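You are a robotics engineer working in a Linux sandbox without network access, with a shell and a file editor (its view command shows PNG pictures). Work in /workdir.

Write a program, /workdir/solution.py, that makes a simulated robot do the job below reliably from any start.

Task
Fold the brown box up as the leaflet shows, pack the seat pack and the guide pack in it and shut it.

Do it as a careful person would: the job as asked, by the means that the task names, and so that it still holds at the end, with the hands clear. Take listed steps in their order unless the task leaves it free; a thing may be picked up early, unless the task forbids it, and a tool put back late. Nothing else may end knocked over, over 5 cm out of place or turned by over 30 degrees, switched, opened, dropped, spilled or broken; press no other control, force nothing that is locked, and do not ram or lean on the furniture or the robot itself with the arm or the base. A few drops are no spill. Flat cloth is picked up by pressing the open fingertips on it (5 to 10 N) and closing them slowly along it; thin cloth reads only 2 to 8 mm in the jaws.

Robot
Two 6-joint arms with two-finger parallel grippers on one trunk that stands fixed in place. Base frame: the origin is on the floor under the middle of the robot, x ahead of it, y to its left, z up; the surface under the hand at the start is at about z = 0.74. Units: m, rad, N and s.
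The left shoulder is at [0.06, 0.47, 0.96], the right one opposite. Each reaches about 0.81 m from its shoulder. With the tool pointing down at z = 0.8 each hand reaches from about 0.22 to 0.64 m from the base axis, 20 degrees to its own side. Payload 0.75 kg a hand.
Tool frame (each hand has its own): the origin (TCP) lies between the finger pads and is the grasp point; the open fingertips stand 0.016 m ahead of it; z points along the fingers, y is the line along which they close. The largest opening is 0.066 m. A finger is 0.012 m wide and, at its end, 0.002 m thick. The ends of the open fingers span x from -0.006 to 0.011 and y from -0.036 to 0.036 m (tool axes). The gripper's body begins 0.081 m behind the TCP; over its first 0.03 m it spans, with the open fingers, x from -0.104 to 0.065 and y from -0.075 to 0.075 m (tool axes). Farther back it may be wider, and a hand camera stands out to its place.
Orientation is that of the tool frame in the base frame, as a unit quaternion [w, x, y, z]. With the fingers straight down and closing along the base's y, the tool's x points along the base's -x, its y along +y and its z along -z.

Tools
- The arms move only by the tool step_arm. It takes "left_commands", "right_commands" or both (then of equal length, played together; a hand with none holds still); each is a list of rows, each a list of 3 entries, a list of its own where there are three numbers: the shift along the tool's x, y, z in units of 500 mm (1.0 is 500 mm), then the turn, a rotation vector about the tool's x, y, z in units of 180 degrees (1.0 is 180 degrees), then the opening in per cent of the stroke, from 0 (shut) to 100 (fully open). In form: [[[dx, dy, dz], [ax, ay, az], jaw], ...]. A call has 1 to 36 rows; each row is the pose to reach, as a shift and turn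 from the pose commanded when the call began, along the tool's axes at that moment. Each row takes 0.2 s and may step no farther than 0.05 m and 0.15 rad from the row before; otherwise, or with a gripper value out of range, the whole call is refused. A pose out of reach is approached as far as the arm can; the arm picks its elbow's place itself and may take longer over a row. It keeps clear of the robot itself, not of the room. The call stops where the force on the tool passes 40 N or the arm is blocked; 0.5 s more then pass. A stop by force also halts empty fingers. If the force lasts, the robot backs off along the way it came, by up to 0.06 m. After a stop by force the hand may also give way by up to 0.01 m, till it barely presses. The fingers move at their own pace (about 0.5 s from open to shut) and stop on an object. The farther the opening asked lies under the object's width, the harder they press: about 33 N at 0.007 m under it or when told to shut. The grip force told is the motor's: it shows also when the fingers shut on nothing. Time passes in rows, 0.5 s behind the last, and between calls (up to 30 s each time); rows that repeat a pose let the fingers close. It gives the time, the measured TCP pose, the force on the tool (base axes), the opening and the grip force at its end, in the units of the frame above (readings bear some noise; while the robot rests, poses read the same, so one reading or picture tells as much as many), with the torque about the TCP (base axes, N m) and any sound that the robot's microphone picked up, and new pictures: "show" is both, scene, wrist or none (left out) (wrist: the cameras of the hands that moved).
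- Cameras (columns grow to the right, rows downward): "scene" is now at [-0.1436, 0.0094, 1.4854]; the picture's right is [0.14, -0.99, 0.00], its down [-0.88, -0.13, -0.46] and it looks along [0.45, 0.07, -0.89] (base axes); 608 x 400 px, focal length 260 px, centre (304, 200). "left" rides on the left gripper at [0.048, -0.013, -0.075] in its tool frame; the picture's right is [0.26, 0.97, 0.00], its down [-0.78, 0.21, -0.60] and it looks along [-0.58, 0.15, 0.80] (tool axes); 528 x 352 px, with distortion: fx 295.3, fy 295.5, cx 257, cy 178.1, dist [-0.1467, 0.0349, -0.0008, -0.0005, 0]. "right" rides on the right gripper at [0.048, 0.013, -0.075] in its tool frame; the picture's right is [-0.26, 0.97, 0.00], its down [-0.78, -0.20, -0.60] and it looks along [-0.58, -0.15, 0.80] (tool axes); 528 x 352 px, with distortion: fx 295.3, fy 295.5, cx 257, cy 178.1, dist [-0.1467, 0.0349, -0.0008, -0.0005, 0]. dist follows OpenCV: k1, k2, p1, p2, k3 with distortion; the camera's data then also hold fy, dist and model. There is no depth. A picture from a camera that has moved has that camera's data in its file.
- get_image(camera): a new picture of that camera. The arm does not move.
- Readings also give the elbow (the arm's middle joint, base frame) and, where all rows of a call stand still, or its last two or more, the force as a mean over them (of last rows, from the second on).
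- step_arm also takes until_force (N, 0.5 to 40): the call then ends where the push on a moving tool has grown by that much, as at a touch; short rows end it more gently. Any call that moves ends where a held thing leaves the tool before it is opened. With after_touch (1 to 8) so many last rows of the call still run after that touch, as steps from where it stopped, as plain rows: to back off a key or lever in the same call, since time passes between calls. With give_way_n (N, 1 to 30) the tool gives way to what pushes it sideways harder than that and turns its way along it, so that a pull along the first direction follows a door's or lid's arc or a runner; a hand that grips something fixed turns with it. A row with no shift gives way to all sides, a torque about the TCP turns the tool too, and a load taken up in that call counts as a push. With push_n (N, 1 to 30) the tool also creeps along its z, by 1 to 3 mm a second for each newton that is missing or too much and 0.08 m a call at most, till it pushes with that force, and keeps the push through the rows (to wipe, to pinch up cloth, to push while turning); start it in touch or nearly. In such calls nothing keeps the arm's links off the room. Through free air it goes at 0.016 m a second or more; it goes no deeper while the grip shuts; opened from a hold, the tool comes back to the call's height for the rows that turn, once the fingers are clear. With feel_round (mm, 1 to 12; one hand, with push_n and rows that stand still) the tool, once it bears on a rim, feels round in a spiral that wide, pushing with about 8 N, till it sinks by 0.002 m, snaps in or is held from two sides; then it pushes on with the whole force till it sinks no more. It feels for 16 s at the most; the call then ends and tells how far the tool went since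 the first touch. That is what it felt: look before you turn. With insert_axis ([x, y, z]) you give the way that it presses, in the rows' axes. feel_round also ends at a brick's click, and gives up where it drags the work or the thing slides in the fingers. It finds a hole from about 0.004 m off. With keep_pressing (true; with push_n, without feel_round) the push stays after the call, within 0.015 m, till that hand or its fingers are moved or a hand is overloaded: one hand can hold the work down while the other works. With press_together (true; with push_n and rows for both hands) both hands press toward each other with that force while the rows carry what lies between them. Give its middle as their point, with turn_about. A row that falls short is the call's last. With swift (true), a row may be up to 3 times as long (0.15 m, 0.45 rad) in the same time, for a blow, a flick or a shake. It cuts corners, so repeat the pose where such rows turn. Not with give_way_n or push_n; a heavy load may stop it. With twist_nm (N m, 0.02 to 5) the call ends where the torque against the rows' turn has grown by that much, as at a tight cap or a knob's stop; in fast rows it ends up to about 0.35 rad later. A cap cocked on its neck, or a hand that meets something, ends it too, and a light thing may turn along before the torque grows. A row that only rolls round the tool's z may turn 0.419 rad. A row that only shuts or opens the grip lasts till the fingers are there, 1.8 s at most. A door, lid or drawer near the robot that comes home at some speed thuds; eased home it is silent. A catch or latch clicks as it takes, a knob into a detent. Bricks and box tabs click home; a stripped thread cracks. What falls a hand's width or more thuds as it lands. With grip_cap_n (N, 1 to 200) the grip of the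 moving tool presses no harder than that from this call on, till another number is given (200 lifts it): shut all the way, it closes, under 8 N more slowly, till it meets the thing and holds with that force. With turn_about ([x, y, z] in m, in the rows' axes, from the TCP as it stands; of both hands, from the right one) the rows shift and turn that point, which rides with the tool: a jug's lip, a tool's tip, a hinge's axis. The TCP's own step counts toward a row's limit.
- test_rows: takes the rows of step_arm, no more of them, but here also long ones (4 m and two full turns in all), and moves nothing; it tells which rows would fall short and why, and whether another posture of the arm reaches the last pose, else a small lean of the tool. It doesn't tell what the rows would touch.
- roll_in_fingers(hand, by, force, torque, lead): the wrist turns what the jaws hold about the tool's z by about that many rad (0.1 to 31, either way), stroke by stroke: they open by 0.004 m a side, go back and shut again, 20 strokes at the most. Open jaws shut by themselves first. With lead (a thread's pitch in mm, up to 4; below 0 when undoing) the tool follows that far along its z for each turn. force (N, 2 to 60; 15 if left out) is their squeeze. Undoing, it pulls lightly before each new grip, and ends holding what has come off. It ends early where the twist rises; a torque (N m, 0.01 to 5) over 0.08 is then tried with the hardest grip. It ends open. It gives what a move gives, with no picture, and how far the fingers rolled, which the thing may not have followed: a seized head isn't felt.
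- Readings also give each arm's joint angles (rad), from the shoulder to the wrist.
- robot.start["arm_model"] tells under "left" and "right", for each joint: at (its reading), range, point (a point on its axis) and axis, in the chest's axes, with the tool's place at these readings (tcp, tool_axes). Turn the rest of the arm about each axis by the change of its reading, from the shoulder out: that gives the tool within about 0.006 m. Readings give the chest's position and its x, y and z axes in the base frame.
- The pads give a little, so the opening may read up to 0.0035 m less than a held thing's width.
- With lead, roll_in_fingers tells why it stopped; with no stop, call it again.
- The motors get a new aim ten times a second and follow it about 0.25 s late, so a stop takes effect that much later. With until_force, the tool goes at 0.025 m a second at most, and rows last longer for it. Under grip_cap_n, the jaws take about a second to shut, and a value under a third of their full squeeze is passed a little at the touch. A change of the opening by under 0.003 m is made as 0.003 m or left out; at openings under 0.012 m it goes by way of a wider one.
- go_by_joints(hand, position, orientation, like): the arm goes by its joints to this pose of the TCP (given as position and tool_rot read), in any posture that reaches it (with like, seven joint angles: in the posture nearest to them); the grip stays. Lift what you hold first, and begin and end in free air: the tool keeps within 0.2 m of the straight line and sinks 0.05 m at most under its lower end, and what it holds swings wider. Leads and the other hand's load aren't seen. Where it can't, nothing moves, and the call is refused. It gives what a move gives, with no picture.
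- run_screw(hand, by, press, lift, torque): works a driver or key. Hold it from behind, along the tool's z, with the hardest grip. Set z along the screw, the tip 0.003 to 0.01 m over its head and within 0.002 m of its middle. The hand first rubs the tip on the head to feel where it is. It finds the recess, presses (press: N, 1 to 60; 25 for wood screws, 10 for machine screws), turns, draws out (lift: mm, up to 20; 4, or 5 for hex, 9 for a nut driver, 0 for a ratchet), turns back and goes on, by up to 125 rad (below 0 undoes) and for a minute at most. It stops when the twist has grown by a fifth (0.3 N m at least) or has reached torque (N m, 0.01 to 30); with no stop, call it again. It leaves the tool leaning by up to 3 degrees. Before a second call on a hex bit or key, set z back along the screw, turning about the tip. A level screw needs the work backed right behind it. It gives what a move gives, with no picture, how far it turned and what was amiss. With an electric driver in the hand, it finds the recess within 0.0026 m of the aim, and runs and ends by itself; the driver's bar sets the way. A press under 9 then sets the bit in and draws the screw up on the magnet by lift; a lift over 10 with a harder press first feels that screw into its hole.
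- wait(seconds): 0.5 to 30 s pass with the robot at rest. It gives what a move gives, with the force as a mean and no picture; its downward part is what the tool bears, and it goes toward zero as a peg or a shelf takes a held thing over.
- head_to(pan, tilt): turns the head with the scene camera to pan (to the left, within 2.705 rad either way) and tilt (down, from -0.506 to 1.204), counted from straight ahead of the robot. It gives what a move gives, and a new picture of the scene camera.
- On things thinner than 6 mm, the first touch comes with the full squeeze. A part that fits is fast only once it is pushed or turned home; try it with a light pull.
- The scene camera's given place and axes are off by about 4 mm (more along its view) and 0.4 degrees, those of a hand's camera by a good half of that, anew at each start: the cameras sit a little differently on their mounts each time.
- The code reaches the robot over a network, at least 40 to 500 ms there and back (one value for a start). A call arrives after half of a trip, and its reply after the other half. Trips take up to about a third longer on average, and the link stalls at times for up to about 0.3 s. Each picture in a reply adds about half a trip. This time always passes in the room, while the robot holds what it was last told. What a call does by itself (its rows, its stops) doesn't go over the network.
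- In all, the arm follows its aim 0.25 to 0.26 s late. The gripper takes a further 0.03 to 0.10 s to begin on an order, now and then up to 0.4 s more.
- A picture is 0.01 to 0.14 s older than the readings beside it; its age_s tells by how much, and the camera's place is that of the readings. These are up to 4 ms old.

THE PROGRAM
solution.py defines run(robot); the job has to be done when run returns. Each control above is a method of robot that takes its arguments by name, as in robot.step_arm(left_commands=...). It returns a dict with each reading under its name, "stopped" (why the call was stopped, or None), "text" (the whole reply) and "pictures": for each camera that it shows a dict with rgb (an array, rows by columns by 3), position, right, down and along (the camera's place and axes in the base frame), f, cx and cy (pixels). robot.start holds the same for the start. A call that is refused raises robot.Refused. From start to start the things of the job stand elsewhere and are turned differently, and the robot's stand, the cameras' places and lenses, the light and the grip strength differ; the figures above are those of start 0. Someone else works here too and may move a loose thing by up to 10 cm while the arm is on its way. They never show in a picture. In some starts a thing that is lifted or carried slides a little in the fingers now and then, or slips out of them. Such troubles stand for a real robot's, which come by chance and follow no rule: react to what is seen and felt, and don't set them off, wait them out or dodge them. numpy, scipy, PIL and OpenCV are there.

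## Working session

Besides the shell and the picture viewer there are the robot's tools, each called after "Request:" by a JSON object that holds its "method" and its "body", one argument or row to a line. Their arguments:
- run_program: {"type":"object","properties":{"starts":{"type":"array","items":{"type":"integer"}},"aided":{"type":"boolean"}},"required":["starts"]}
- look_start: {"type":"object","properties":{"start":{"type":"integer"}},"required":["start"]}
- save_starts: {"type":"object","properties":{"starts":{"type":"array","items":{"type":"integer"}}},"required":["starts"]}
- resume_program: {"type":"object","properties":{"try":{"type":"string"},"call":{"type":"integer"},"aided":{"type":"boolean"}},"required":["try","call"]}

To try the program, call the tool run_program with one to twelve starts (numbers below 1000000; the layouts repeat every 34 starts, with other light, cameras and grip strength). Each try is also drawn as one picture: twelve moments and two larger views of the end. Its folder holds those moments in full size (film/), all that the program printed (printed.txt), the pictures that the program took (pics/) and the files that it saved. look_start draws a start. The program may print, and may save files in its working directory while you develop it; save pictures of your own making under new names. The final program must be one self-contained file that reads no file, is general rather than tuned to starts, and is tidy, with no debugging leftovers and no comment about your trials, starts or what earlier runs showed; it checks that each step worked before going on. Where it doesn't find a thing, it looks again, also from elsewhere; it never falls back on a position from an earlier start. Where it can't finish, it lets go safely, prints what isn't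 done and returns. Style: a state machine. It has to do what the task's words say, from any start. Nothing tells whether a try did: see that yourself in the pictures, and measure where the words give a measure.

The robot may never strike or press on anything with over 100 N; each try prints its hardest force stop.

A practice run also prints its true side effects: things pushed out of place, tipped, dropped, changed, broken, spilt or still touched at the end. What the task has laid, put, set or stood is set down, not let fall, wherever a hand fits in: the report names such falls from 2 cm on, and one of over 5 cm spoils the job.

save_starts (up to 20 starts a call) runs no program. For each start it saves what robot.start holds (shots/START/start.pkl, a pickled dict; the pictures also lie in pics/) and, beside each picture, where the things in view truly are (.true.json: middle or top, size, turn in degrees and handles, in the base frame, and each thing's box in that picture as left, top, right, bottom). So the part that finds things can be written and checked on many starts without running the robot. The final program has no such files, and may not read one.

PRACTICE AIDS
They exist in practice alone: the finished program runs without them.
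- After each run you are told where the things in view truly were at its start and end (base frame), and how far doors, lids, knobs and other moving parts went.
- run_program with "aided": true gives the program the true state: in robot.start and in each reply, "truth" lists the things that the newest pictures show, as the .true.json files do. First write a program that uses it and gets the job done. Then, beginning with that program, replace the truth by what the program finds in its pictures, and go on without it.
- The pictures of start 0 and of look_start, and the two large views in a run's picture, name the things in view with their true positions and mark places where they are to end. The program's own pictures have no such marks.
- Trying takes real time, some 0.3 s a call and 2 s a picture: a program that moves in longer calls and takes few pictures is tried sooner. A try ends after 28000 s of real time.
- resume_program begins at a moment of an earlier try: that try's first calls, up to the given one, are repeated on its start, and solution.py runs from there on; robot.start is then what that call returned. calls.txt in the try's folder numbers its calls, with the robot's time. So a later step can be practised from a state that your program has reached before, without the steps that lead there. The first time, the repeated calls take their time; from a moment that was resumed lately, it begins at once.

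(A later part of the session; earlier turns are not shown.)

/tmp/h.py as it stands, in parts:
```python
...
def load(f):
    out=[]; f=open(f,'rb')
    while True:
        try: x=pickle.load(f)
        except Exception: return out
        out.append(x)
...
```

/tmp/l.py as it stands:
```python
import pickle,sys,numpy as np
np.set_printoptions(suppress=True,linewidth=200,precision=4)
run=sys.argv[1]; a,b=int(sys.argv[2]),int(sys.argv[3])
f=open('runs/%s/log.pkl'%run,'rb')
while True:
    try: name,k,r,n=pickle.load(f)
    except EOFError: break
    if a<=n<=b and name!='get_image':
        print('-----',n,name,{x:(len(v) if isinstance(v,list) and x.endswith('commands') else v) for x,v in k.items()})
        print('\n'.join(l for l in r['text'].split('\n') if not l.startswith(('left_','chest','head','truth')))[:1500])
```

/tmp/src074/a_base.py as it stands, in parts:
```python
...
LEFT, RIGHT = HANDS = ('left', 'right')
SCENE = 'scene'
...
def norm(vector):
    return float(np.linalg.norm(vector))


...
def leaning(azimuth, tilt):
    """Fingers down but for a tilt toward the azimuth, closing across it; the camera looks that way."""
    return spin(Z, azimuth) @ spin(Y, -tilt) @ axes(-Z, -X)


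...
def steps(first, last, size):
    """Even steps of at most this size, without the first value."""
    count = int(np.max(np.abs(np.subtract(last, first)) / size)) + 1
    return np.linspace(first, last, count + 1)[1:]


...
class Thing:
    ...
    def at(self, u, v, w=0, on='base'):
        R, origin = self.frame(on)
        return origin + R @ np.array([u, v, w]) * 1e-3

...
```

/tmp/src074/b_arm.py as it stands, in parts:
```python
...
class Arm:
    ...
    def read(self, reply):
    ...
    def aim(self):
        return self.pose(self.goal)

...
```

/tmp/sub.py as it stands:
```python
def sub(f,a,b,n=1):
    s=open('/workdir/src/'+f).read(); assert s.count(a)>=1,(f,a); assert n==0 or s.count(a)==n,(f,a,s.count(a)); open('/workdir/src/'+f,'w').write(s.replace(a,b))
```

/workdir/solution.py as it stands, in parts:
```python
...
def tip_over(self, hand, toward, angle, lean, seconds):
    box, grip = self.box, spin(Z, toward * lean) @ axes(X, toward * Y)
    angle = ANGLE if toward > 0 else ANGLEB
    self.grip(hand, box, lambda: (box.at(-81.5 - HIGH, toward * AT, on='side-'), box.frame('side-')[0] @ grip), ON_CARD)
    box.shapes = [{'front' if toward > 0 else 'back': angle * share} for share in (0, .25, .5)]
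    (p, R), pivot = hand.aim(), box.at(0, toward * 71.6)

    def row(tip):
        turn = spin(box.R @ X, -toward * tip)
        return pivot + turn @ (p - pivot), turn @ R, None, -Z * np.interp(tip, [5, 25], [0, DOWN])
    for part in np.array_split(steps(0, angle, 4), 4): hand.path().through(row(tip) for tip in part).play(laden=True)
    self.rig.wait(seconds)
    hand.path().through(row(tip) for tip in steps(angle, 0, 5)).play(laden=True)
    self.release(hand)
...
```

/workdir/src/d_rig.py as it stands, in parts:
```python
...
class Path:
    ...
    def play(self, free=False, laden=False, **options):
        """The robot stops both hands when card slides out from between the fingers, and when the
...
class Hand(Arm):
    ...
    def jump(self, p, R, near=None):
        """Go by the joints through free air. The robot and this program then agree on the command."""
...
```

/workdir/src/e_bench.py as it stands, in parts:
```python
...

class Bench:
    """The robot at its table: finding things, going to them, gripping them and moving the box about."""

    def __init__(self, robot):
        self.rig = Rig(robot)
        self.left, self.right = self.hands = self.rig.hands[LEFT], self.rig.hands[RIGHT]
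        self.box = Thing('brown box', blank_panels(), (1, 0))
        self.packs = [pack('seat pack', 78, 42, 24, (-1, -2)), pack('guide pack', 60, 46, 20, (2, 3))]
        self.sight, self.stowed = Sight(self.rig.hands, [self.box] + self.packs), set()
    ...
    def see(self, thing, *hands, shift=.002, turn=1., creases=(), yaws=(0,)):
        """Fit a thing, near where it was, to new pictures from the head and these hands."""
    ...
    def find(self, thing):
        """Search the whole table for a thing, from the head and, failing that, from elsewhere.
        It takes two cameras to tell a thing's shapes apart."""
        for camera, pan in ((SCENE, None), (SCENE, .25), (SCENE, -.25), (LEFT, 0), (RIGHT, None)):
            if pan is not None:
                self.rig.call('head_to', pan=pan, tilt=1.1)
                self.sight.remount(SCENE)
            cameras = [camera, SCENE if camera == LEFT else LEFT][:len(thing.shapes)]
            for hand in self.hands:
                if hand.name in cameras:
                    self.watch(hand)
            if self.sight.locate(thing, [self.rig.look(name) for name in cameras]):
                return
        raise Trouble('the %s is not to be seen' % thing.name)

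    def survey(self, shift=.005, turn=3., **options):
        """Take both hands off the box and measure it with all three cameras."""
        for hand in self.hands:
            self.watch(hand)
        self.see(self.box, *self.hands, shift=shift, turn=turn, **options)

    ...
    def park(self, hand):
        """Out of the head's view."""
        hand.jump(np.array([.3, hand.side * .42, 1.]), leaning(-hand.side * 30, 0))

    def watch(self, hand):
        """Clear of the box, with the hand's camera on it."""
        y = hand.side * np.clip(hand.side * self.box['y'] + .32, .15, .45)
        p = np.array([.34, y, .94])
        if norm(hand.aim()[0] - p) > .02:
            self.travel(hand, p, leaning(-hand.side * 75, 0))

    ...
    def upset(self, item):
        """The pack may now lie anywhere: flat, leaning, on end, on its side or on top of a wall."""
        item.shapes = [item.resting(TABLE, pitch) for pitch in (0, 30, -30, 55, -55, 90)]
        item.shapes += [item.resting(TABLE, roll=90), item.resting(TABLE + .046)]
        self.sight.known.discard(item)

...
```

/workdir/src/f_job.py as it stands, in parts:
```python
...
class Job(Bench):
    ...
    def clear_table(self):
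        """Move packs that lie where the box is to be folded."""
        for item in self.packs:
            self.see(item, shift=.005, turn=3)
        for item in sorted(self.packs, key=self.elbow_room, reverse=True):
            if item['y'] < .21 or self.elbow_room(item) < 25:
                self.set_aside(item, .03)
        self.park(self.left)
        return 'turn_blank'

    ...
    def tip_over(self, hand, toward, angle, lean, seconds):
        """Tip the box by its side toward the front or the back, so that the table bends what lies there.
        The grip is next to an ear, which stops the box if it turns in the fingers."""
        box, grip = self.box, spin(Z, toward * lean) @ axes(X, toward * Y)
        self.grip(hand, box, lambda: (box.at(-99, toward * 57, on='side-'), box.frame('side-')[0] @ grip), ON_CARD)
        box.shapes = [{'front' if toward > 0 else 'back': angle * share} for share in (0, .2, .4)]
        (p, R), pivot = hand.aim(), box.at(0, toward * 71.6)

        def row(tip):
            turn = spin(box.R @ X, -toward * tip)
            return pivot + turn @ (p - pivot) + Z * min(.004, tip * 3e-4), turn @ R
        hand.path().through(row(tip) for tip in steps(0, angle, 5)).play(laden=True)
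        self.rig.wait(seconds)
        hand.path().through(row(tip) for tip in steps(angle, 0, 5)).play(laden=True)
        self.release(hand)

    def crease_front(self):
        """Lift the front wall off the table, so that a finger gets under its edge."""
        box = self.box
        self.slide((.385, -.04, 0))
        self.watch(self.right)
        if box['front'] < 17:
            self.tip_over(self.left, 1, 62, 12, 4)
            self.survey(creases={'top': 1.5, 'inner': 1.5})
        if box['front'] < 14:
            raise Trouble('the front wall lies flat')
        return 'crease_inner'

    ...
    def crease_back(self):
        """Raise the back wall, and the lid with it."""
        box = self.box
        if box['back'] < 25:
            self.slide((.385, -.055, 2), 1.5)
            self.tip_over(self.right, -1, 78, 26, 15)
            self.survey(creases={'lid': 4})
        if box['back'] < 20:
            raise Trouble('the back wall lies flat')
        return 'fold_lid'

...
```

```bash
cd /workdir; grep "tip_over\|crease_inner\|^[a-z]\|## \|survey b" runs/082_start123/out.txt | grep -v "watch\|approach" | cut -c1-170
```

```text
## 222 crease_front t 530 real 0 box[387 -45 2] side+ 86 side- 85 fe+ 87 fe- 86 be- 86 
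  m 226 tip_over.grip l[-84.1 55.2 29.7] e[0 1 -3] F[0 1 -4] w2.1 box[386 -44 2]  
  m 227 crease_front.tip_over l[-86.1 62.9 32.4] e[-2 -1 -4] F[2 -3 -16] w2.1 box[383 -43 2] front 13 tilt 13 
  m 228 crease_front.tip_over l[-87.6 74.4 33.9] e[-3 1 -3] F[3 -3 -10] w2.1 box[382 -35 2] front 28 tilt 27 
  m 229 crease_front.tip_over l[-87.2 83.4 33.0] e[-3 2 -3] F[3 -6 -10] w2.1 box[381 -26 1] front 40 tilt 39 
  m 230 crease_front.tip_over l[-88.0 90.4 29.9] e[-4 2 -3] F[5 -3 0] w2.1 box[381 -17 1] front 50 tilt 50 
  m 232 crease_front.tip_over l[-84.8 54.1 31.6] e[-0 0 -1] F[-1 2 7] w2.1 box[385 -47 2] front 26 
  m 233 tip_over.release l[-89.2 42.8 83.4] e[-0 -1 2] F[-1 0 3] w22.9  
 v 237 crease_front.survey brown slr ok 0.96 moved[-3 -4 1] err[-4.8 -1.9 0.4]  |  
## 237 crease_inner t 556 real 33  
  m 241 crease_inner.grip l[-22.0 135.9 30.7] e[3 -3 3] F[-0 -2 -6] w3.1 box[388 -49 3] front 17 top 11 inner 13 
  m 242 crease_inner l[-23.2 110.9 23.6] e[2 -1 -1] F[-1 0 3] w2.1 box[387 -47 4] front 10 top 7 inner 105 tilt 10 
  m 244 crease_inner l[-23.8 124.7 40.8] e[1 0 -1] F[2 -4 -2] w2.1 box[385 -47 3] front 19 top 1 inner 58 
  m 245 crease_inner.release l[-25.2 137.0 89.2] e[-0 2 -1] F[-2 4 7] w22.9  
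 v 249 crease_inner.survey brown slr ok 0.92 moved[-1 0 0] err[-5.6 -2.0 -0.3]  |  
## 249 roll_front t 584 real 77  
## 260 latch_front t 622 real 142  
 v 282 latch_front.survey brown slr ok 0.97 moved[-7 2 -1] err[-7.1 -0.7 0.5] top 57/82 inner 131/97 side- 85/89 fe- 86/90 |  
## 282 seat_front t 669 real 220  
## 296 crease_back t 727 real 288  
  m 310 tip_over.grip r[-85.7 -53.9 31.1] e[-1 0 -2] F[-40 -57 74] w2.1 box[386 -58 2]  tilt 3 
  m 311 crease_back.tip_over r[-86.8 -62.3 34.1] e[-2 4 -3] F[-22 -33 25] w2.1 box[385 -61 2] back 14 lid 2 wing- 2 tilt 15 
  m 312 crease_back.tip_over r[-87.1 -74.0 35.6] e[-3 2 -1] F[58 73 -118] w2.1 box[386 -73 -0] back 25 tilt 25 
  m 313 crease_back.tip_over r[-85.7 -84.0 35.3] e[-1 2 1] F[-64 -80 164] w2.1 box[386 -84 0] back 41 tilt 41 
  m 314 crease_back.tip_over r[-85.2 -93.9 32.2] e[-1 1 3] F[-37 -49 110] w2.1 box[388 -99 -0] back 57 tilt 56 
  m 316 crease_back.tip_over r[-84.7 -52.9 33.4] e[-0 1 1] F[-31 -42 63] w2.1 box[387 -49 2] back 30 lid -0 tilt 12 
  m 317 tip_over.release r[-88.1 -31.6 77.0] e[0 1 -1] F[35 54 -51] w22.9 back 27 be- 84 
 v 321 crease_back.survey brown slr ok 0.93 moved[-5 11 1] err[-7.0 0.0 0.1] top 88/93 inner 92/86 side- 86/89 |  
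## 321 fold_lid t 782 real 374  
## end 321 t 782 real 374   [0.3 -0.1 -0.2 -0.5 1.0 -0.7] [-0.4 -0.6 0.6 0.9 0.8 -0.7]
```

```bash
cd /workdir; awk '/^## 296/{p=1} p' runs/082_start123/out.txt | cut -c1-150 | head -16; python3 /tmp/l.py 082_start123 304 314 2>&1 | tail -3; python3 - <<'E'
import pickle,numpy as np
f=open('runs/082_start123/log.pkl','rb')
while True:
    try: name,k,r,n=pickle.load(f)
    except Exception: break
    if isinstance(n,int) and 296<n<319 and name=='step_arm' and 'right_commands' in k: print(n,r['right_joint angles'],r['right_contact_force'])
E
```

```text
## 296 crease_back t 727 real 288  
  m 297 press.approach r[0.8 -17.3 41.6] e[1 -0 0] F[2 5 -13] w65.5  
 v 299 press.approach brown sr ok 0.97 moved[0 0 -0] err[-7.4 -0.1 0.3] top 88/93 inner 92/86 side- 85/90 |  
  m 300 slide.press r[0.8 -10.5 1.6] e[1 -0 -0] F[-1 -1 -12] w65.8 box[377 -51 2]  
  m 301 slide.drag r[13.5 -17.6 2.0] e[-2 -2 0] F[4 -1 7] w65.8 box[390 -57 2]  
  m 302 slide.drag r[13.4 -17.7 2.1] e[-0 -0 0] F[1 0 -15] w65.5  
 v 303 slide.drag brown s ok 0.98 moved[1 1 -1] err[-5.4 -0.2 0.1] top 88/93 inner 92/86 side- 85/90 |  
  m 304 slide.lift r[-1.6 -9.8 72.2] e[-1 2 0] F[-2 -3 1] w65.5  
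 v 306 crease_back.slide brown sr ok 0.96 moved[-2 -0 0] err[-6.8 0.0 0.2] top 88/93 inner 92/86 side- 85/90 |  
  m 307 grip.approach r[-88.6 -37.5 67.4] e[-1 -1 -1] F[31 44 -51] w29.6  
 v 309 grip.approach brown sr ok 0.93 moved[2 -1 -1] err[-5.0 -1.1 -0.4] top 88/93 inner 92/86 side- 85/90 |  
  m 310 tip_over.grip r[-85.7 -53.9 31.1] e[-1 0 -2] F[-40 -57 74] w2.1 box[386 -58 2]  tilt 3 
  m 311 crease_back.tip_over r[-86.8 -62.3 34.1] e[-2 4 -3] F[-22 -33 25] w2.1 box[385 -61 2] back 14 lid 2 wing- 2 tilt 15 
  m 312 crease_back.tip_over r[-87.1 -74.0 35.6] e[-3 2 -1] F[58 73 -118] w2.1 box[386 -73 -0] back 25 tilt 25 
  m 313 crease_back.tip_over r[-85.7 -84.0 35.3] e[-1 2 1] F[-64 -80 164] w2.1 box[386 -84 0] back 41 tilt 41 
  m 314 crease_back.tip_over r[-85.2 -93.9 32.2] e[-1 1 3] F[-37 -49 110] w2.1 box[388 -99 -0] back 57 tilt 56 
right_elbow: [0.1921, -0.3641, 1.2138]
right joints allow a turn about the tool's z of: [5.585, -0.524]
stops so far: 1, the hardest at 40 N
297 [0.871, 0.67, 0.0, 1.471, 0.138, 0.867, -0.831] [3.6, 1.7, 5.9]
300 [0.883, 0.761, 0.0, 1.459, 0.143, 0.785, -0.836] [6.9, 8.8, 12.7]
301 [0.859, 0.773, 0.0, 1.431, 0.127, 0.808, -0.853] [-1.9, 5.2, 17.5]
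302 [0.859, 0.771, 0.0, 1.433, 0.127, 0.805, -0.85] [9.0, 8.8, 13.8]
304 [0.86, 0.648, 0.0, 1.4, 0.117, 0.965, -0.831] [-1.4, 0.4, -9.1]
307 [1.152, 0.766, 0.0, 1.276, -0.293, 1.471, -0.354] [-1.1, -2.5, 4.5]
310 [1.126, 0.789, 0.0, 1.367, -0.3, 1.351, -0.346] [2.1, 8.4, 7.8]
311 [1.044, 0.555, 0.0, 1.724, -0.176, 0.904, -0.424] [6.3, 16.8, 6.3]
312 [0.948, 0.422, 0.0, 1.97, 0.033, 0.569, -0.649] [6.8, 14.6, 10.1]
313 [0.819, 0.358, 0.0, 2.18, 0.778, 0.318, -1.461] [4.6, 7.6, 11.5]
314 [0.677, 0.393, 0.0, 2.327, 1.761, 0.466, -2.543] [-2.8, 1.5, 19.7]
316 [1.122, 0.787, 0.0, 1.361, -0.297, 1.354, -0.344] [-6.6, -15.9, 3.3]
317 [1.148, 0.766, 0.0, 1.236, -0.284, 1.503, -0.356] [1.1, -0.4, -9.0]
318 [0.333, -0.124, 0.0, 2.079, -0.016, 1.176, -0.97] [9.1, 2.7, 1.9]
```

```bash
cd /workdir; python3 - <<'E'
exec(open('/workdir/dev/sub.py').read())
sub('f_job.py','''        The grip is next to an ear, which stops the box if it turns in the fingers."""
''','''        The crease is pressed on the table, else the box would turn in the fingers."""
''')
sub('f_job.py',"box.at(-99, toward * 57, on='side-')","box.at(-114, toward * 54, on='side-')")
sub('f_job.py',"for share in (0, .2, .4)]","for share in (0, .25, .5)]")
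sub('f_job.py',"return pivot + turn @ (p - pivot) + Z * min(.004, tip * 3e-4), turn @ R","return pivot + turn @ (p - pivot), turn @ R, None, -Z * np.interp(tip, [5, 25], [0, 14])")
sub('f_job.py',"for tip in steps(0, angle, 5)).play(laden=True)","for tip in steps(0, angle, 4)).play(laden=True)")
sub('f_job.py',"self.tip_over(self.left, 1, 62, 12, 4)","self.tip_over(self.left, 1, 55, 12, 4)")
sub('f_job.py',"self.tip_over(self.right, -1, 78, 26, 15)","self.tip_over(self.right, -1, 70, 26, 15)")
sub('f_job.py','''            self.see(item, shift=.005, turn=3)
        for item in sorted''','''            self.confirm(item)
        for item in sorted''')
sub('f_job.py','''                self.see(item, shift=.005, turn=3)
                if item.R''','''                self.confirm(item)
                if item.R''')
sub('e_bench.py','''        for camera, pan in ((SCENE, None), (SCENE, .25), (SCENE, -.25), (LEFT, 0), (RIGHT, None)):
''','''        for cameras, pan in SEARCH:
''')
sub('e_bench.py','''            cameras = [camera, SCENE if camera == LEFT else LEFT][:len(thing.shapes)]
            for hand in self.hands:
                if hand.name in cameras:
                    self.watch(hand)
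''','''            cameras = cameras[:len(thing.shapes)]
            for hand in self.hands:
                if hand.name in cameras:
                    self.watch(hand)
                else:
                    self.park(hand)
''')
sub('e_bench.py','''    def survey(self''','''    def confirm(self, item):
        """Look for a pack where it was and, failing that, everywhere."""
        try:
            self.see(item, shift=.005, turn=3)
        except Trouble:
            self.upset(item)
            self.find(item)

    def survey(self''')
sub('e_bench.py','''        hand.jump(np.array([.3, hand.side * .42, 1.]), leaning(-hand.side * 30, 0))
''','''        p = np.array([.3, hand.side * .42, 1.])
        if norm(hand.aim()[0] - p) > .002:
            hand.jump(p, leaning(-hand.side * 30, 0))
''')
sub('e_bench.py','''class Bench:''','''# Looks for a lost thing: the cameras, and the pan to which the head turns first.
SEARCH = [((SCENE, LEFT), None), ((SCENE, RIGHT), .25), ((SCENE, LEFT), -.25), ((LEFT, SCENE), 0),
          ((RIGHT, LEFT), None)]


class Bench:''')
E
sed -n '60,100p' dev/dry2.py
```

```text
    finally: F.free=None
Hand.travel=trav
state='look'; J.pending='calibrate'
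while state!='done' and state not in UNTIL:
    F.state=state; F.reset(); t=F.t
    try: nxt=getattr(J,state)()
    except Exception: print(N,state,''.join(traceback.format_exc().splitlines(True)[-11:])); break
    bad=F.gap or min(F.room.values())<.1 or min(F.q5.values())<.15
    if V or bad: print(N,state,'%.0fs'%(F.t-t),' '.join('%s room %.2f q5 %.2f far %.3f;'%(h[0],F.room[h],F.q5[h],F.far[h]) for h in HANDS if F.far[h]),F.gap)
    state=nxt
if V: print('time %.0f calls %d pics %d'%(F.t,F.n,pics[0]))
```

```bash
cd /workdir; ls; ls src dev; wc -l src/*; ls runs | tail -15
```

```text
__pycache__
dev
pics
runs
shots
solution.py
src
start0
dev:
angs.py
build.py
cal17.pkl
calib.py
dry.py
dry2.py
ends.py
exp.py
geo.py
half.npy
lagp.py
lib0.py
lib1.py
mk.sh
model.py
mont.py
ops.py
ov.py
pk.sh
poses.npy
recov.py
reg.py
rl.py
short.sh
sub.py
sum.sh
view.py
vis0.py
vt.py
wr.py
wrap.py
x

src:
a_base.py
b_arm.py
c_sight.py
d_rig.py
e_bench.py
f_job.py
  211 src/a_base.py
  177 src/b_arm.py
  376 src/c_sight.py
  185 src/d_rig.py
  296 src/e_bench.py
  500 src/f_job.py
 1745 total
079_start114
079_start115
079_start116
079_start117
079_start118
079_start119
079_start120
079_start121
079_start122
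079_start123
079_start124
079_start125
080_start123
081_start123
082_start123
```

```bash
cd /workdir; cat src/f_job.py
```

```text
# ---------------------------------------------------------------- the folds

# Views of the blank: the hand's roll, the azimuth and size of its tilt, the camera's distance.
VIEWS = [(0, 56, -10, .27), (56, 56, -15, .26), (110, 56, 0, .24), (60, 140, 15, .22),
         (20, -20, 10, .22), (150, 56, 10, .22), (90, 56, 5, .2)]
# Curling the inner wall over: lean, gap, height and lead of the jaws, force inward and down.
CURL = [(58, 64, 31, 0, 4, 0), (58, 52, 25, 0, 4, 2), (47, 46, 21, 0, 5, 3), (35, 42, 18, 0, 6, 4),
        (29, 37, 15, 1, 6, 4), (22, 27, 13, 2, 6, 4), (14, 20, 13, 3, 5, 4), (3, 13, 13, 3, 3, 3), (0, 9, 13, 2, 2, 2)]
# Tries at a flat side: how far the hand dips toward the side's edge, and its squeeze.
PINCHES = [(2.3, 10.5), (3.3, 12), (2.3, 13), (1.3, 12)]
RETRIES = 5                                                # of any one state
BEND = 112                                                 # of the inner wall, before it is rolled
ROLL = 'front', 'top', 'inner'
LATCHED = dict(zip(ROLL, (90, 88, 92)))
SPRUNG = [dict(zip(ROLL, angles)) for angles in ((20, 3, 58), (45, 5, 58), (52, 40, 70))]
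BEFORE_LATCH = 'crease_inner', 'roll_front', 'latch_front'
AFTER_LATCH = 'seat_front', 'crease_back', 'fold_lid', 'pack'
PACKING = .37, .03, 0                                      # where the box is packed and shut
ON_CARD = 1, 4                                             # widths that the jaws read on one thickness
STEPS = {'look': 'finding the things', 'raise_sides': 'raising the sides', 'fold_ears': 'folding the ears in',
         'latch_front': 'latching the front wall', 'crease_back': 'raising the back wall',
         'fold_lid': "folding the lid's wings and flap", 'pack': 'packing the packs', 'shut': 'shutting the lid'}


class Pinch:
    """Raising a side with one hand: one fingertip holds the floor down at a depth inside the
    crease, while the other pushes on the side's edge and the hand tips over. It is worked out
    in the plane across the crease."""

    HEIGHT = 43

    def __init__(self, box, end, dip):
        self.out, self.axis = box.R @ X * end, box.R @ Y * -end
        self.origin, self.R = box.at(end * 81.5, -20), box.R @ leaning(90, 0)
        self.angle = box['side' + END[end]]
        self.tip = -dip if self.angle < 10 else -1
        self.depth = min(63 - self.edge(self.angle)[0], self.HEIGHT - 2)
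        self.wide = min(68, self.edge(self.angle)[0] + self.depth + 7)

    def edge(self, angle):
        return self.HEIGHT * polar(angle) + 1.5 * polar(angle - 90)

    def inner(self, tip):
        return np.array([-self.depth, 1 + 2 * sind(max(tip, 0))])

    def contact(self, angle, tip):
        """How far up the outer finger the side's edge lies."""
        return (self.edge(angle) - self.inner(tip)) @ polar(tip + 90)

    def gap(self, angle, tip):
        if angle - tip < 85:
            return (self.edge(angle) - self.inner(tip)) @ polar(tip) - .079 * max(self.contact(angle, tip), 0)
        return (1.5 - polar(angle - 90) @ self.inner(tip)) / (polar(angle - 90) @ polar(tip))

    def row(self, tip, gap, down=0., push=0., lead=0., up=0.):
        out, height = self.inner(tip) + gap / 2 * polar(tip)
        moment = np.cross(self.out * gap / 2e3 * cosd(tip), Z * down)
        return (self.origin + (self.out * out + Z * (height + up)) * 1e-3, spin(self.axis, tip) @ self.R,
                opening(gap - lead), np.r_[-Z * down - self.out * push, moment])

    def course(self, goal):
        """Tips of the hand and angles of the side: first with the edge sticking to the outer
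        finger, then with it sliding up that finger."""
        course, angle = [(self.tip, self.angle)], self.angle
        for tip in steps(self.tip, 36, 2.15):
            angles = np.arange(angle, tip + 90, .25)
            angle = min(angles, key=lambda a: abs(self.contact(a, tip) - self.contact(*course[0][::-1])))
            course.append((tip, angle))
            if angle >= goal:
                return course, []
        return course, [(tip, a) for a in steps(angle, goal, 5)] if angle - tip > 36 else []


class Job(Bench):
    """The state machine. Each state checks its own work and gives the name of the next."""

    def look(self):
        """Find whatever is not known."""
        for hand in self.hands:
            self.park(hand)
        for thing in [self.box] + self.packs:
            if thing not in self.sight.known:
                self.find(thing)
        return self.pending

    def calibrate(self):
        """Learn the joints' offsets and the cameras' mounts from several views of the flat blank."""
        for hand in self.hands:
            for roll, azimuth, tilt, distance in VIEWS:
                R = spin(np.r_[polar(-hand.side * azimuth - 90), 0], tilt) @ leaning(-hand.side * roll, 0)
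                camera, along = R @ [.045, -hand.side * .013, -.092], R @ unit([-.5, hand.side * .13, .86])
                p = self.box.at(0, -30) - along * distance - camera
                while hand.reach_of(p, R) > .53:
                    p = p + unit((hand.chain.shoulder - p) * [1, 1, 0]) * .015
                hand.path().to(np.maximum(p, [.29, -1, 0]), R, step=.03).play(free=True)
                self.see(self.box, hand, shift=0, turn=0)
            self.park(hand)
        return 'clear_table'

    def clear_table(self):
        """Move packs that lie where the box is to be folded."""
        for item in self.packs:
            self.confirm(item)
        for item in sorted(self.packs, key=self.elbow_room, reverse=True):
            if item['y'] < .21 or self.elbow_room(item) < 25:
                self.set_aside(item, .03)
        self.park(self.left)
        return 'turn_blank'

    def turn_blank(self):
        """Bring the blank's front wall round to the left, where the table leaves most room for that."""
        box = self.box
        if abs(wrap(box['yaw'], 180)) > 70:
            room = self.sight.clearance(self.rig.look(SCENE), box)
            usable = (PLAN[..., 0] > .36) & (PLAN[..., 0] < .48) & (PLAN[..., 1] > -.52) & (PLAN[..., 1] < -.15)
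            spot = PLAN[usable][np.argmax(np.minimum(room, .26)[usable] + .02 * PLAN[usable][:, 1])]
            for yaw in np.linspace(wrap(box['yaw'], 180), 0, 4):
                self.slide((*(spot + spin(Z, yaw) @ Y * -CENTROID * 1e-3)[:2], yaw), 2)
        return 'raise_sides'

    def raise_sides(self):
        """A raised side is seen nearly edge on, so its angle is then taken from how card springs back."""
        box = self.box
        for end, sign in END.items():
            for dip, squeeze in PINCHES * 3:
                if box['side' + sign] > 76:
                    break
                self.slide((.4, -.11, 0), 1.5)
                self.pinch(end, dip, squeeze)
            else:
                raise Trouble('a side does not stay up')
            rest = {'side' + sign: 85, 'front ear' + sign: -4, 'back ear' + sign: -4}
            box.state.update(rest)
            self.sight.loosen(box, creases=dict(zip(rest, (1, 3, 3))))
        return 'fold_ears'

    def pinch(self, end, dip, squeeze):
        """One stroke at a side. The last bends it far over and holds it, for card springs back."""
        hand, box, name = self.right, self.box, 'side' + END[end]

        def plan():
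            pinch = Pinch(box, end, dip)
            return pinch.row(pinch.tip, pinch.wide)[:2]
        last, down = box[name] > 45, 17
        most, cap = (4, 8) if box[name] > 5 else (7, squeeze)
        jaw, back = opening(Pinch(box, end, dip).wide), .03 + .043 * sind(box[name])
        path, p = self.approach(hand, box, plan, jaw, back, grip_cap_n=cap)
        pinch = Pinch(box, end, dip)
        path.to(p + Z * .01, jaw=opening(pinch.wide), step=.008).to(p, step=.005)
        path.through(pinch.row(pinch.tip, pinch.wide, down * k) for k in (.3, .6, 1, 1)).play()
        pinch.origin[2] += hand.pose()[0][2] - p[2]
        down += np.clip(19 - hand.load[2], 0, 7)
        box.shapes = [{name: angle} for angle in np.arange(max(box[name], 0), 100, 20)]

        def row(tip, angle, share=1.):
            push = min(most, max(4, most - (tip - 10) / 2.5)) * np.clip((45 - angle + tip) / 20, 0, 1)
            lead = np.clip((60 - angle + tip) / 3, 1, 16)
            return pinch.row(tip, pinch.gap(angle, tip), down, push * share, lead * share)
        sticking, sliding = pinch.course(141 if last else 115)
        hand.path().add(*pinch.row(pinch.tip, pinch.wide - 3, down)).through(
            row(*sticking[0], share) for share in (0, .3, .8, 1, 1, 1)).play()
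        for part, force in ((sticking[:8], cap), (sticking[8:], 8), (sliding, 13)):
            if part:
                hand.path().through(row(*point) for point in part).play(grip_cap_n=force)
        if last:
            self.rig.wait(30)
        tip = sticking[-1][0]
        path = hand.path().through(pinch.row(tip, gap, down * .6) for gap in steps(hand.width + 2, 68, 4))
        path.through(pinch.row(tip, 68, down * k) for k in (.6, .3))
        path.through(pinch.row(tip, 68, up=up) for up in (3, 12, 30, 50))
        path.by(Z * .03).to(R=pinch.R).play()
        ears = {edge + ' ear' + END[end]: 5 for edge in ('front', 'back')}
        self.see(box, hand, shift=.02, turn=4, creases=ears)

    def crease(self, name, spot, grip, top, jaw, back, others):
        """Grip a panel by its faces, bend it far over, hold it there and bring it to where it will stay.
        The jaws' width tells that the panel has followed."""
        hand, box, rest = self.right, self.box, .59 * top

        def pose(angles):
            bent = box.but(angles)
            return bent.at(*spot, on=name), bent.frame(name)[0] @ grip
        self.grip(hand, box, lambda: pose({}), ON_CARD, jaw, back)
        box.shapes = [{name: angle} for angle in np.linspace(box[name], rest, 4)]
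        hand.path().through(pose({name: angle, **others(angle)}) for angle in steps(box[name], top, 6.5)).stay(1).play()
        self.check_grip(hand, ON_CARD)
        self.rig.wait(10)
        bent = {name: top, **others(top)}
        end = box.but({name: rest})
        hand.path().through(pose({key: bent[key] + (end[key] - bent[key]) * k for key in bent})
                            for k in steps(0, 1, 7 / (top - rest))).play()
        self.check_grip(hand, ON_CARD)
        self.release(hand, 32, max(back, .05))
        box.state[name], box.shapes = rest, [{}]

    def fold_ears(self):
        """The left hand holds the blank down while the right one bends the four ears in."""
        box = self.box
        self.slide((.39, -.19, 0))
        self.watch(self.right)
        self.press(self.left, self.on_floor(0, 151, 90, -37), 12)
        for edge, toward in (('front', 1), ('back', -1)):
            for end in (1, -1):
                name, side = edge + ' ear' + END[end], 'side' + END[end]
                if box[name] < 75:
                    self.crease(name, (end * 108.5, toward * 100), axes(-end * X, end * toward * Y), 146, 70, .035,
                                lambda angle: {side: min(84, box[side])})
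                    self.sight.loosen(box, creases={name: 3, side: 3})
        self.lift(self.left)
        self.watch(self.left)
        return 'crease_front'

    def tip_over(self, hand, toward, angle, lean, seconds):
        """Tip the box by its side toward the front or the back, so that the table bends what lies there.
        The crease is pressed on the table, else the box would turn in the fingers."""
        box, grip = self.box, spin(Z, toward * lean) @ axes(X, toward * Y)
        self.grip(hand, box, lambda: (box.at(-114, toward * 54, on='side-'), box.frame('side-')[0] @ grip), ON_CARD)
        box.shapes = [{'front' if toward > 0 else 'back': angle * share} for share in (0, .25, .5)]
        (p, R), pivot = hand.aim(), box.at(0, toward * 71.6)

        def row(tip):
            turn = spin(box.R @ X, -toward * tip)
            return pivot + turn @ (p - pivot), turn @ R, None, -Z * np.interp(tip, [5, 25], [0, 14])
        hand.path().through(row(tip) for tip in steps(0, angle, 4)).play(laden=True)
        self.rig.wait(seconds)
        hand.path().through(row(tip) for tip in steps(angle, 0, 5)).play(laden=True)
        self.release(hand)

    def crease_front(self):
        """Lift the front wall off the table, so that a finger gets under its edge."""
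        box = self.box
        self.slide((.385, -.04, 0))
        self.watch(self.right)
        if box['front'] < 17:
            self.tip_over(self.left, 1, 55, 12, 4)
            self.survey(creases={'top': 1.5, 'inner': 1.5})
        if box['front'] < 14:
            raise Trouble('the front wall lies flat')
        return 'crease_inner'

    def crease_inner(self):
        """Bend the inner wall alone, with the front wall down on the table. Else the wall's top takes
        most of the bend, and the tabs jam on the floor before they reach their slots."""
        hand, box = self.left, self.box

        def pose(front, inner):
            bent = box.but(dict(front=front, top=0, inner=inner))
            return bent.at(-25, 148, on='inner'), bent.frame('inner')[0] @ axes(-Y, -X)
        if box['top'] + box['inner'] < 45:
            front = box['front'] / 3
            inner = max(48 - front, box['inner'] + 2 * front)
            self.grip(hand, box, lambda: pose(front, inner), ON_CARD, jaw=55)
            box.shapes = [dict(front=20, top=3, inner=angle) for angle in (0, 20, 40, 60)]
            path = hand.path()
            for k in steps(0, 1, .07):
                path.add(*pose(front * max(1 - 4 * k, 0), inner + (BEND - inner) * k), force=-Z * min(20 * k, 5))
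            path.stay(1).play()
            self.check_grip(hand, ON_CARD)
            self.rig.wait(2)
            hand.path().through(pose(*k) for k in steps([0, BEND], [18, 60], 6)).play()
            self.release(hand)
            self.survey(creases={'front': 5})
        if box['top'] + box['inner'] < 45:
            raise Trouble('the inner wall has sprung back')
        return 'roll_front'

    def roll_front(self):
        """The outer finger pushes the front wall up, and the inner one curls the inner wall over and down."""
        hand, box = self.left, self.box
        self.press(self.right, self.on_floor(-20, -12, -90, -25), 16)

        def row(tip, lean, gap, lead, force):
            roll = np.interp(lean, [0, 30], [30, 0])
            v, w = tip - polar(-lean) * gap / 2 + polar(90 - lean) * 5.5 * sind(roll)
            return (box.at(-30, 71.6 + v, w), box.R @ spin(X, -lean) @ leaning(0, roll), opening(gap - lead),
                    box.R @ np.r_[0, force])

        def upright(angle, out=0):
            edge = 50 * polar(angle) + 1.5 * polar(angle - 90)
            tip = edge - np.interp(angle, [30, 70], [11, 19]) * polar(max(angle, 50))
            return row(np.maximum(tip + [out, 0], [0, 4]), np.interp(angle, [55, 90], [40, 58]), 64, 0,
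                       polar(angle + 90) * np.interp(angle, [first + 5, 90], [0, 4]))

        def curl(lean, gap, height, lead, inward, down):
            return row([1.5, height], lean, gap, lead, [-inward, -down])
        first = min(box['front'], 66) - 5
        path, _ = self.approach(hand, box, lambda: upright(first, 8)[:2], 100, .06, grip_cap_n=200)
        box.shapes = SPRUNG + [LATCHED]
        path.to(*upright(first, 8)[:3], step=.01).through(upright(first, out) for out in (4, 0))
        path.through(upright(angle) for angle in steps(first, 90, 4)).play()
        for part in (CURL[:4], CURL[3:]):
            path = hand.path().through(curl(*k) for pair in zip(part, part[1:]) for k in np.linspace(*pair, 6)[1:])
            path.stay(1).play()
            if hand.pose()[0][2] - path.p[2] > .013:
                raise Trouble('the fingers do not get down the front wall')
        self.check_grip(hand, (7, 15))
        box.state.update(front=90, top=56, inner=118)
        return 'latch_front'

    def latch_front(self):
        """One hand keeps the double wall together and draws it down, while the other presses
        on its top till the tabs click."""
        holder, presser, box = self.left, self.right, self.box
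        holder.path().to(*holder.pose(), 0, -Z * 5).stay(3).play(grip_cap_n=7)
        self.lift(presser, .02)
        R = box.R @ spin(Y, 6) @ spin(X, 25) @ leaning(-65, 0)
        presser.path().to(box.at(55, -15, 70), R, 0).to(box.at(55, 60, 70)).play(grip_cap_n=10)
        box.shapes = [{}]
        try:
            self.see(box, presser, shift=.004, turn=2, creases={'front': 1, 'top': 6, 'inner': 8})
        finally:
            box.shapes = SPRUNG[1:] + [LATCHED]
        p, push, clicks = box.at(55, 66.5, 47.5), box.R @ [0, .25, -1], self.rig.clicks
        lead = presser.track([(p + Z * .005, R)] * 6, chunk=2) * [1, 1, 0]
        presser.path().to(p + lead).stay(1).play()
        presser.path().to(force=push * 12).stay(3).to(force=push * 18).stay(3).play()
        for force in range(24, 32):
            if self.rig.clicks == clicks:
                presser.path().to(force=push * force).stay(1).play()
                holder.path().to(*holder.pose(), force=-Z * (force - 10)).stay(4).play(grip_cap_n=5)
        self.rig.wait(5)
        presser.path().to(force=push * 10).play()
        holder.path().to(*holder.pose()).play()
        self.release(holder, 50)
        presser.path().to(*presser.pose()).by(Z * .02, step=.007).to(box.at(55, -40, 100)).play()
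        self.survey()
        if box['front'] < 80 or not self.rig.clicks:
            raise Trouble('the front wall has not latched')
        box.state.update(LATCHED)
        self.sight.loosen(box, creases=dict.fromkeys(ROLL, 1))
        return 'seat_front'

    def seat_front(self):
        """Press the wall's top flat, which takes the tabs to the bottom of their slots."""
        hand, box = self.left, self.box
        for u in (10, -10):
            self.press(hand, lambda: (box.at(u, 67, 45.5), box.R @ leaning(-90, -8)), 32)
            self.rig.wait(15)
            self.lift(hand, .04)
        self.watch(hand)
        return 'crease_back'

    def crease_back(self):
        """Raise the back wall, and the lid with it."""
        box = self.box
        if box['back'] < 25:
            self.slide((.385, -.055, 2), 1.5)
            self.tip_over(self.right, -1, 70, 26, 15)
            self.survey(creases={'lid': 4})
        if box['back'] < 20:
            raise Trouble('the back wall lies flat')
        return 'fold_lid'

    def fold_lid(self):
        """The lid's wings and flap, with the box turned so that the right hand gets round each.
        The flap is bent less: by springing back against the front wall it keeps the lid shut."""
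        box = self.box
        self.clamp(self.left, -30, 30)
        for end, yaw, raised in ((1, -10, 60), (-1, 20, 45)):
            name = 'wing' + END[end]
            if box[name] < 80:
                self.steer(self.left, (.385, -.09, yaw))
                self.crease(name, (end * 103, -219), spin(Z, end * 24) @ axes(Y, -X), 146, 45, .095,
                            lambda angle: {'back': np.interp(angle, [0, 40], [box['back'], raised])})
                self.check_crease(name, 76)
        if box['flap'] < 68:
            self.steer(self.left, (.385, -.11, 0))
            self.crease('flap', (0, -267), axes(Y, -X), 134, 45, .05,
                        lambda angle: {'back': np.interp(angle, [0, 144], [box['back'], 14])})
            box.state['back'] = 28
            self.check_crease('flap', 68)
        self.steer(self.left, PACKING)
        self.release(self.left, 50)
        return 'pack'

    def check_crease(self, name, least):
        self.watch(self.right)
        self.see(self.box, *self.hands, creases={name: 8, 'back': 7, 'lid': 3})
        if self.box[name] < least:
            raise Trouble('the %s has sprung back' % name)

    def pack(self):
        """A pack that has slipped is taken up again wherever it lies, even in the box."""
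        box = self.box
        for item, u in zip(self.packs, (-31, 31)):
            def goal():
                return item.placed(*box.at(u, -4)[:2], box['yaw'] + 90).but(item.resting(TABLE + CARD))
            if item not in self.stowed or not self.packed(item, u):
                self.watch(self.left)
                self.see(box, self.left, shift=.004, turn=2)
                self.confirm(item)
                if item.R[2, 2] < cosd(15):
                    self.set_aside(item, .06)
                self.carry(item, goal, .059)
                self.stowed.add(item)
                self.watch(self.left)
                self.sight.fit(item, [self.rig.look(camera) for camera in (SCENE, LEFT)])
            if not self.packed(item, u):
                raise Trouble('the %s does not lie in its place' % item.name)
        return 'shut'

    def packed(self, item, u):
        """Whether a pack lies in its half of the box, clear of where the wings and the flap go."""
        across, along, _ = (self.box.local(item.corners()) * [np.sign(u), 1, 1]).T
        return -3 < across.min() and across.max() < 70 and -65 < along.min() and along.max() < 50

    def on_lid(self, wall, angle, radius=115):
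        """The pose of fingertips that push on the lid."""
        bent = self.box.but({'back': wall, 'lid': angle})
        R = bent.R @ leaning(90, 90 - np.interp(wall + angle, [20, 60, 90, 180], [22, 15, 15, 55]))
        return bent.at(0, -114.5 - radius, -1.5 - 5.5 * abs(bent.frame('lid')[0][:, 2] @ R[:, 0]), 'lid'), R

    def shut(self):
        """Press the lid home and keep it there until its creases have given."""
        hand, box = self.right, self.box
        if box['back'] + box['lid'] < 160:
            self.tuck()
        else:
            self.approach(hand, box, lambda: self.on_lid(90, 78), 100)[0].to(*self.on_lid(90, 78)).play()
        box.shapes = [dict(back=wall, lid=angle) for wall, angle in ((87, 94), (86, 88), (85, 74), (52, 55))]
        hand.path().through(self.on_lid(90, angle) for angle in steps(78, 93, 1.5)).to(force=-Z * 4).stay(2).play()
        if self.left.pose()[0][2] < TABLE + .05:
            self.left.path().by(box.R @ Y * .02, step=.005).back(.05).play()
        self.rig.wait(30)
        self.rig.wait(30)
        hand.path().to(*hand.pose()).by(Z * .012, step=.002).by(Z * .06, step=.01).play()
        self.rig.wait(5)
        self.survey(creases={'flap': 5})
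        if box['back'] + box['lid'] < 175.5:
            raise Trouble('the lid is not shut')
        return 'done'

    def tuck(self):
        """The right hand swings the lid over; the left holds the box and then pushes the flap in."""
        front, back, box = self.left, self.right, self.box
        self.press(front, lambda: (box.at(0, 63.5, 51), box.R @ leaning(90, -45)), 12)
        height = max(box.local(front.pose()[0])[2] + 3.5, 53)
        wall, angle = box['back'], np.clip(box['lid'], 0, 60)
        path, p = self.approach(back, box, lambda: self.on_lid(wall - 5, angle, 125), 100)
        box.shapes = [dict(back=wall, lid=angle), dict(back=52, lid=max(angle, 25)), dict(back=52, lid=max(angle, 45))]
        path.to(p)
        path.through(self.on_lid(k, angle, np.interp(k, [wall, wall + 30], [125, 115])) for k in steps(wall, 90, 4.5))
        path.through(self.on_lid(90, k) for k in steps(angle, 62, 3)).play()
        if norm(back.pose()[0] - path.p) > .012:
            back.path().through(self.on_lid(90, k) for k in steps(50, angle, 6)).play()
            raise Trouble('the wings do not go in')
        front.path().to(*front.pose()).to(box.at(0, 82, height), step=.005).play()
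        lead = back.track([self.on_lid(90, k) for k in (64, 66, 68, 70, 71, 72)], chunk=2)
        front.track([(box.at(0, v, height), front.aim()[1]) for v in (76, 71, 66, 62, 60, 60)], chunk=2)
        back.track([self.on_lid(90, k) for k in (73.5, 75, 76.5, 78)], lead, chunk=4)
        if back.pose()[0][2] - self.on_lid(90, 78)[0][2] > .005:
            raise Trouble('the flap does not go in')
        front.path().to(box.at(0, 82, height), step=.008).to(box.at(0, 82, 30)).to(box.at(0, 78, 30)).play()

    def recover(self):
        """Let go and take stock. The failed state then starts afresh from what is seen."""
        self.let_go()
        if self.pending != 'calibrate':
            with contextlib.suppress(Trouble):
                self.survey(shift=.02, turn=5)
        else:
            self.sight.known.discard(self.box)
        if self.pending in ('clear_table', 'pack'):
            for item in self.packs:
                self.upset(item)
        if self.pending in BEFORE_LATCH or self.pending in AFTER_LATCH and self.box['front'] < 70:
            self.pending = 'crease_front'
        return 'look'

    def let_go(self):
        """Open both hands and draw them clear."""
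        for hand in self.hands:
            if hand.pose()[0][2] < .92:
                with contextlib.suppress(Trouble):
                    self.release(hand, max(hand.jaw, 50))
                with contextlib.suppress(Trouble):
                    self.lift(hand, max(.92 - hand.pose()[0][2], .02))

    def run(self, state='look'):
        self.pending, failures, done = 'calibrate', collections.Counter(), set()
        while state != 'done':
            if state not in ('look', 'recover'):
                self.pending = state
            try:
                last, state = state, getattr(self, state)()
                done.add(last)
            except (Trouble, ValueError, cv2.error) as trouble:
                print('%s: %s' % (state, trouble))
                failures[state] += 1
                if failures[state] > RETRIES:
                    self.let_go()
                    print('Not done: %s.' % ', '.join(text for name, text in STEPS.items() if name not in done))
                    return
                state = 'recover'


def run(robot):
    Job(robot).run()
```

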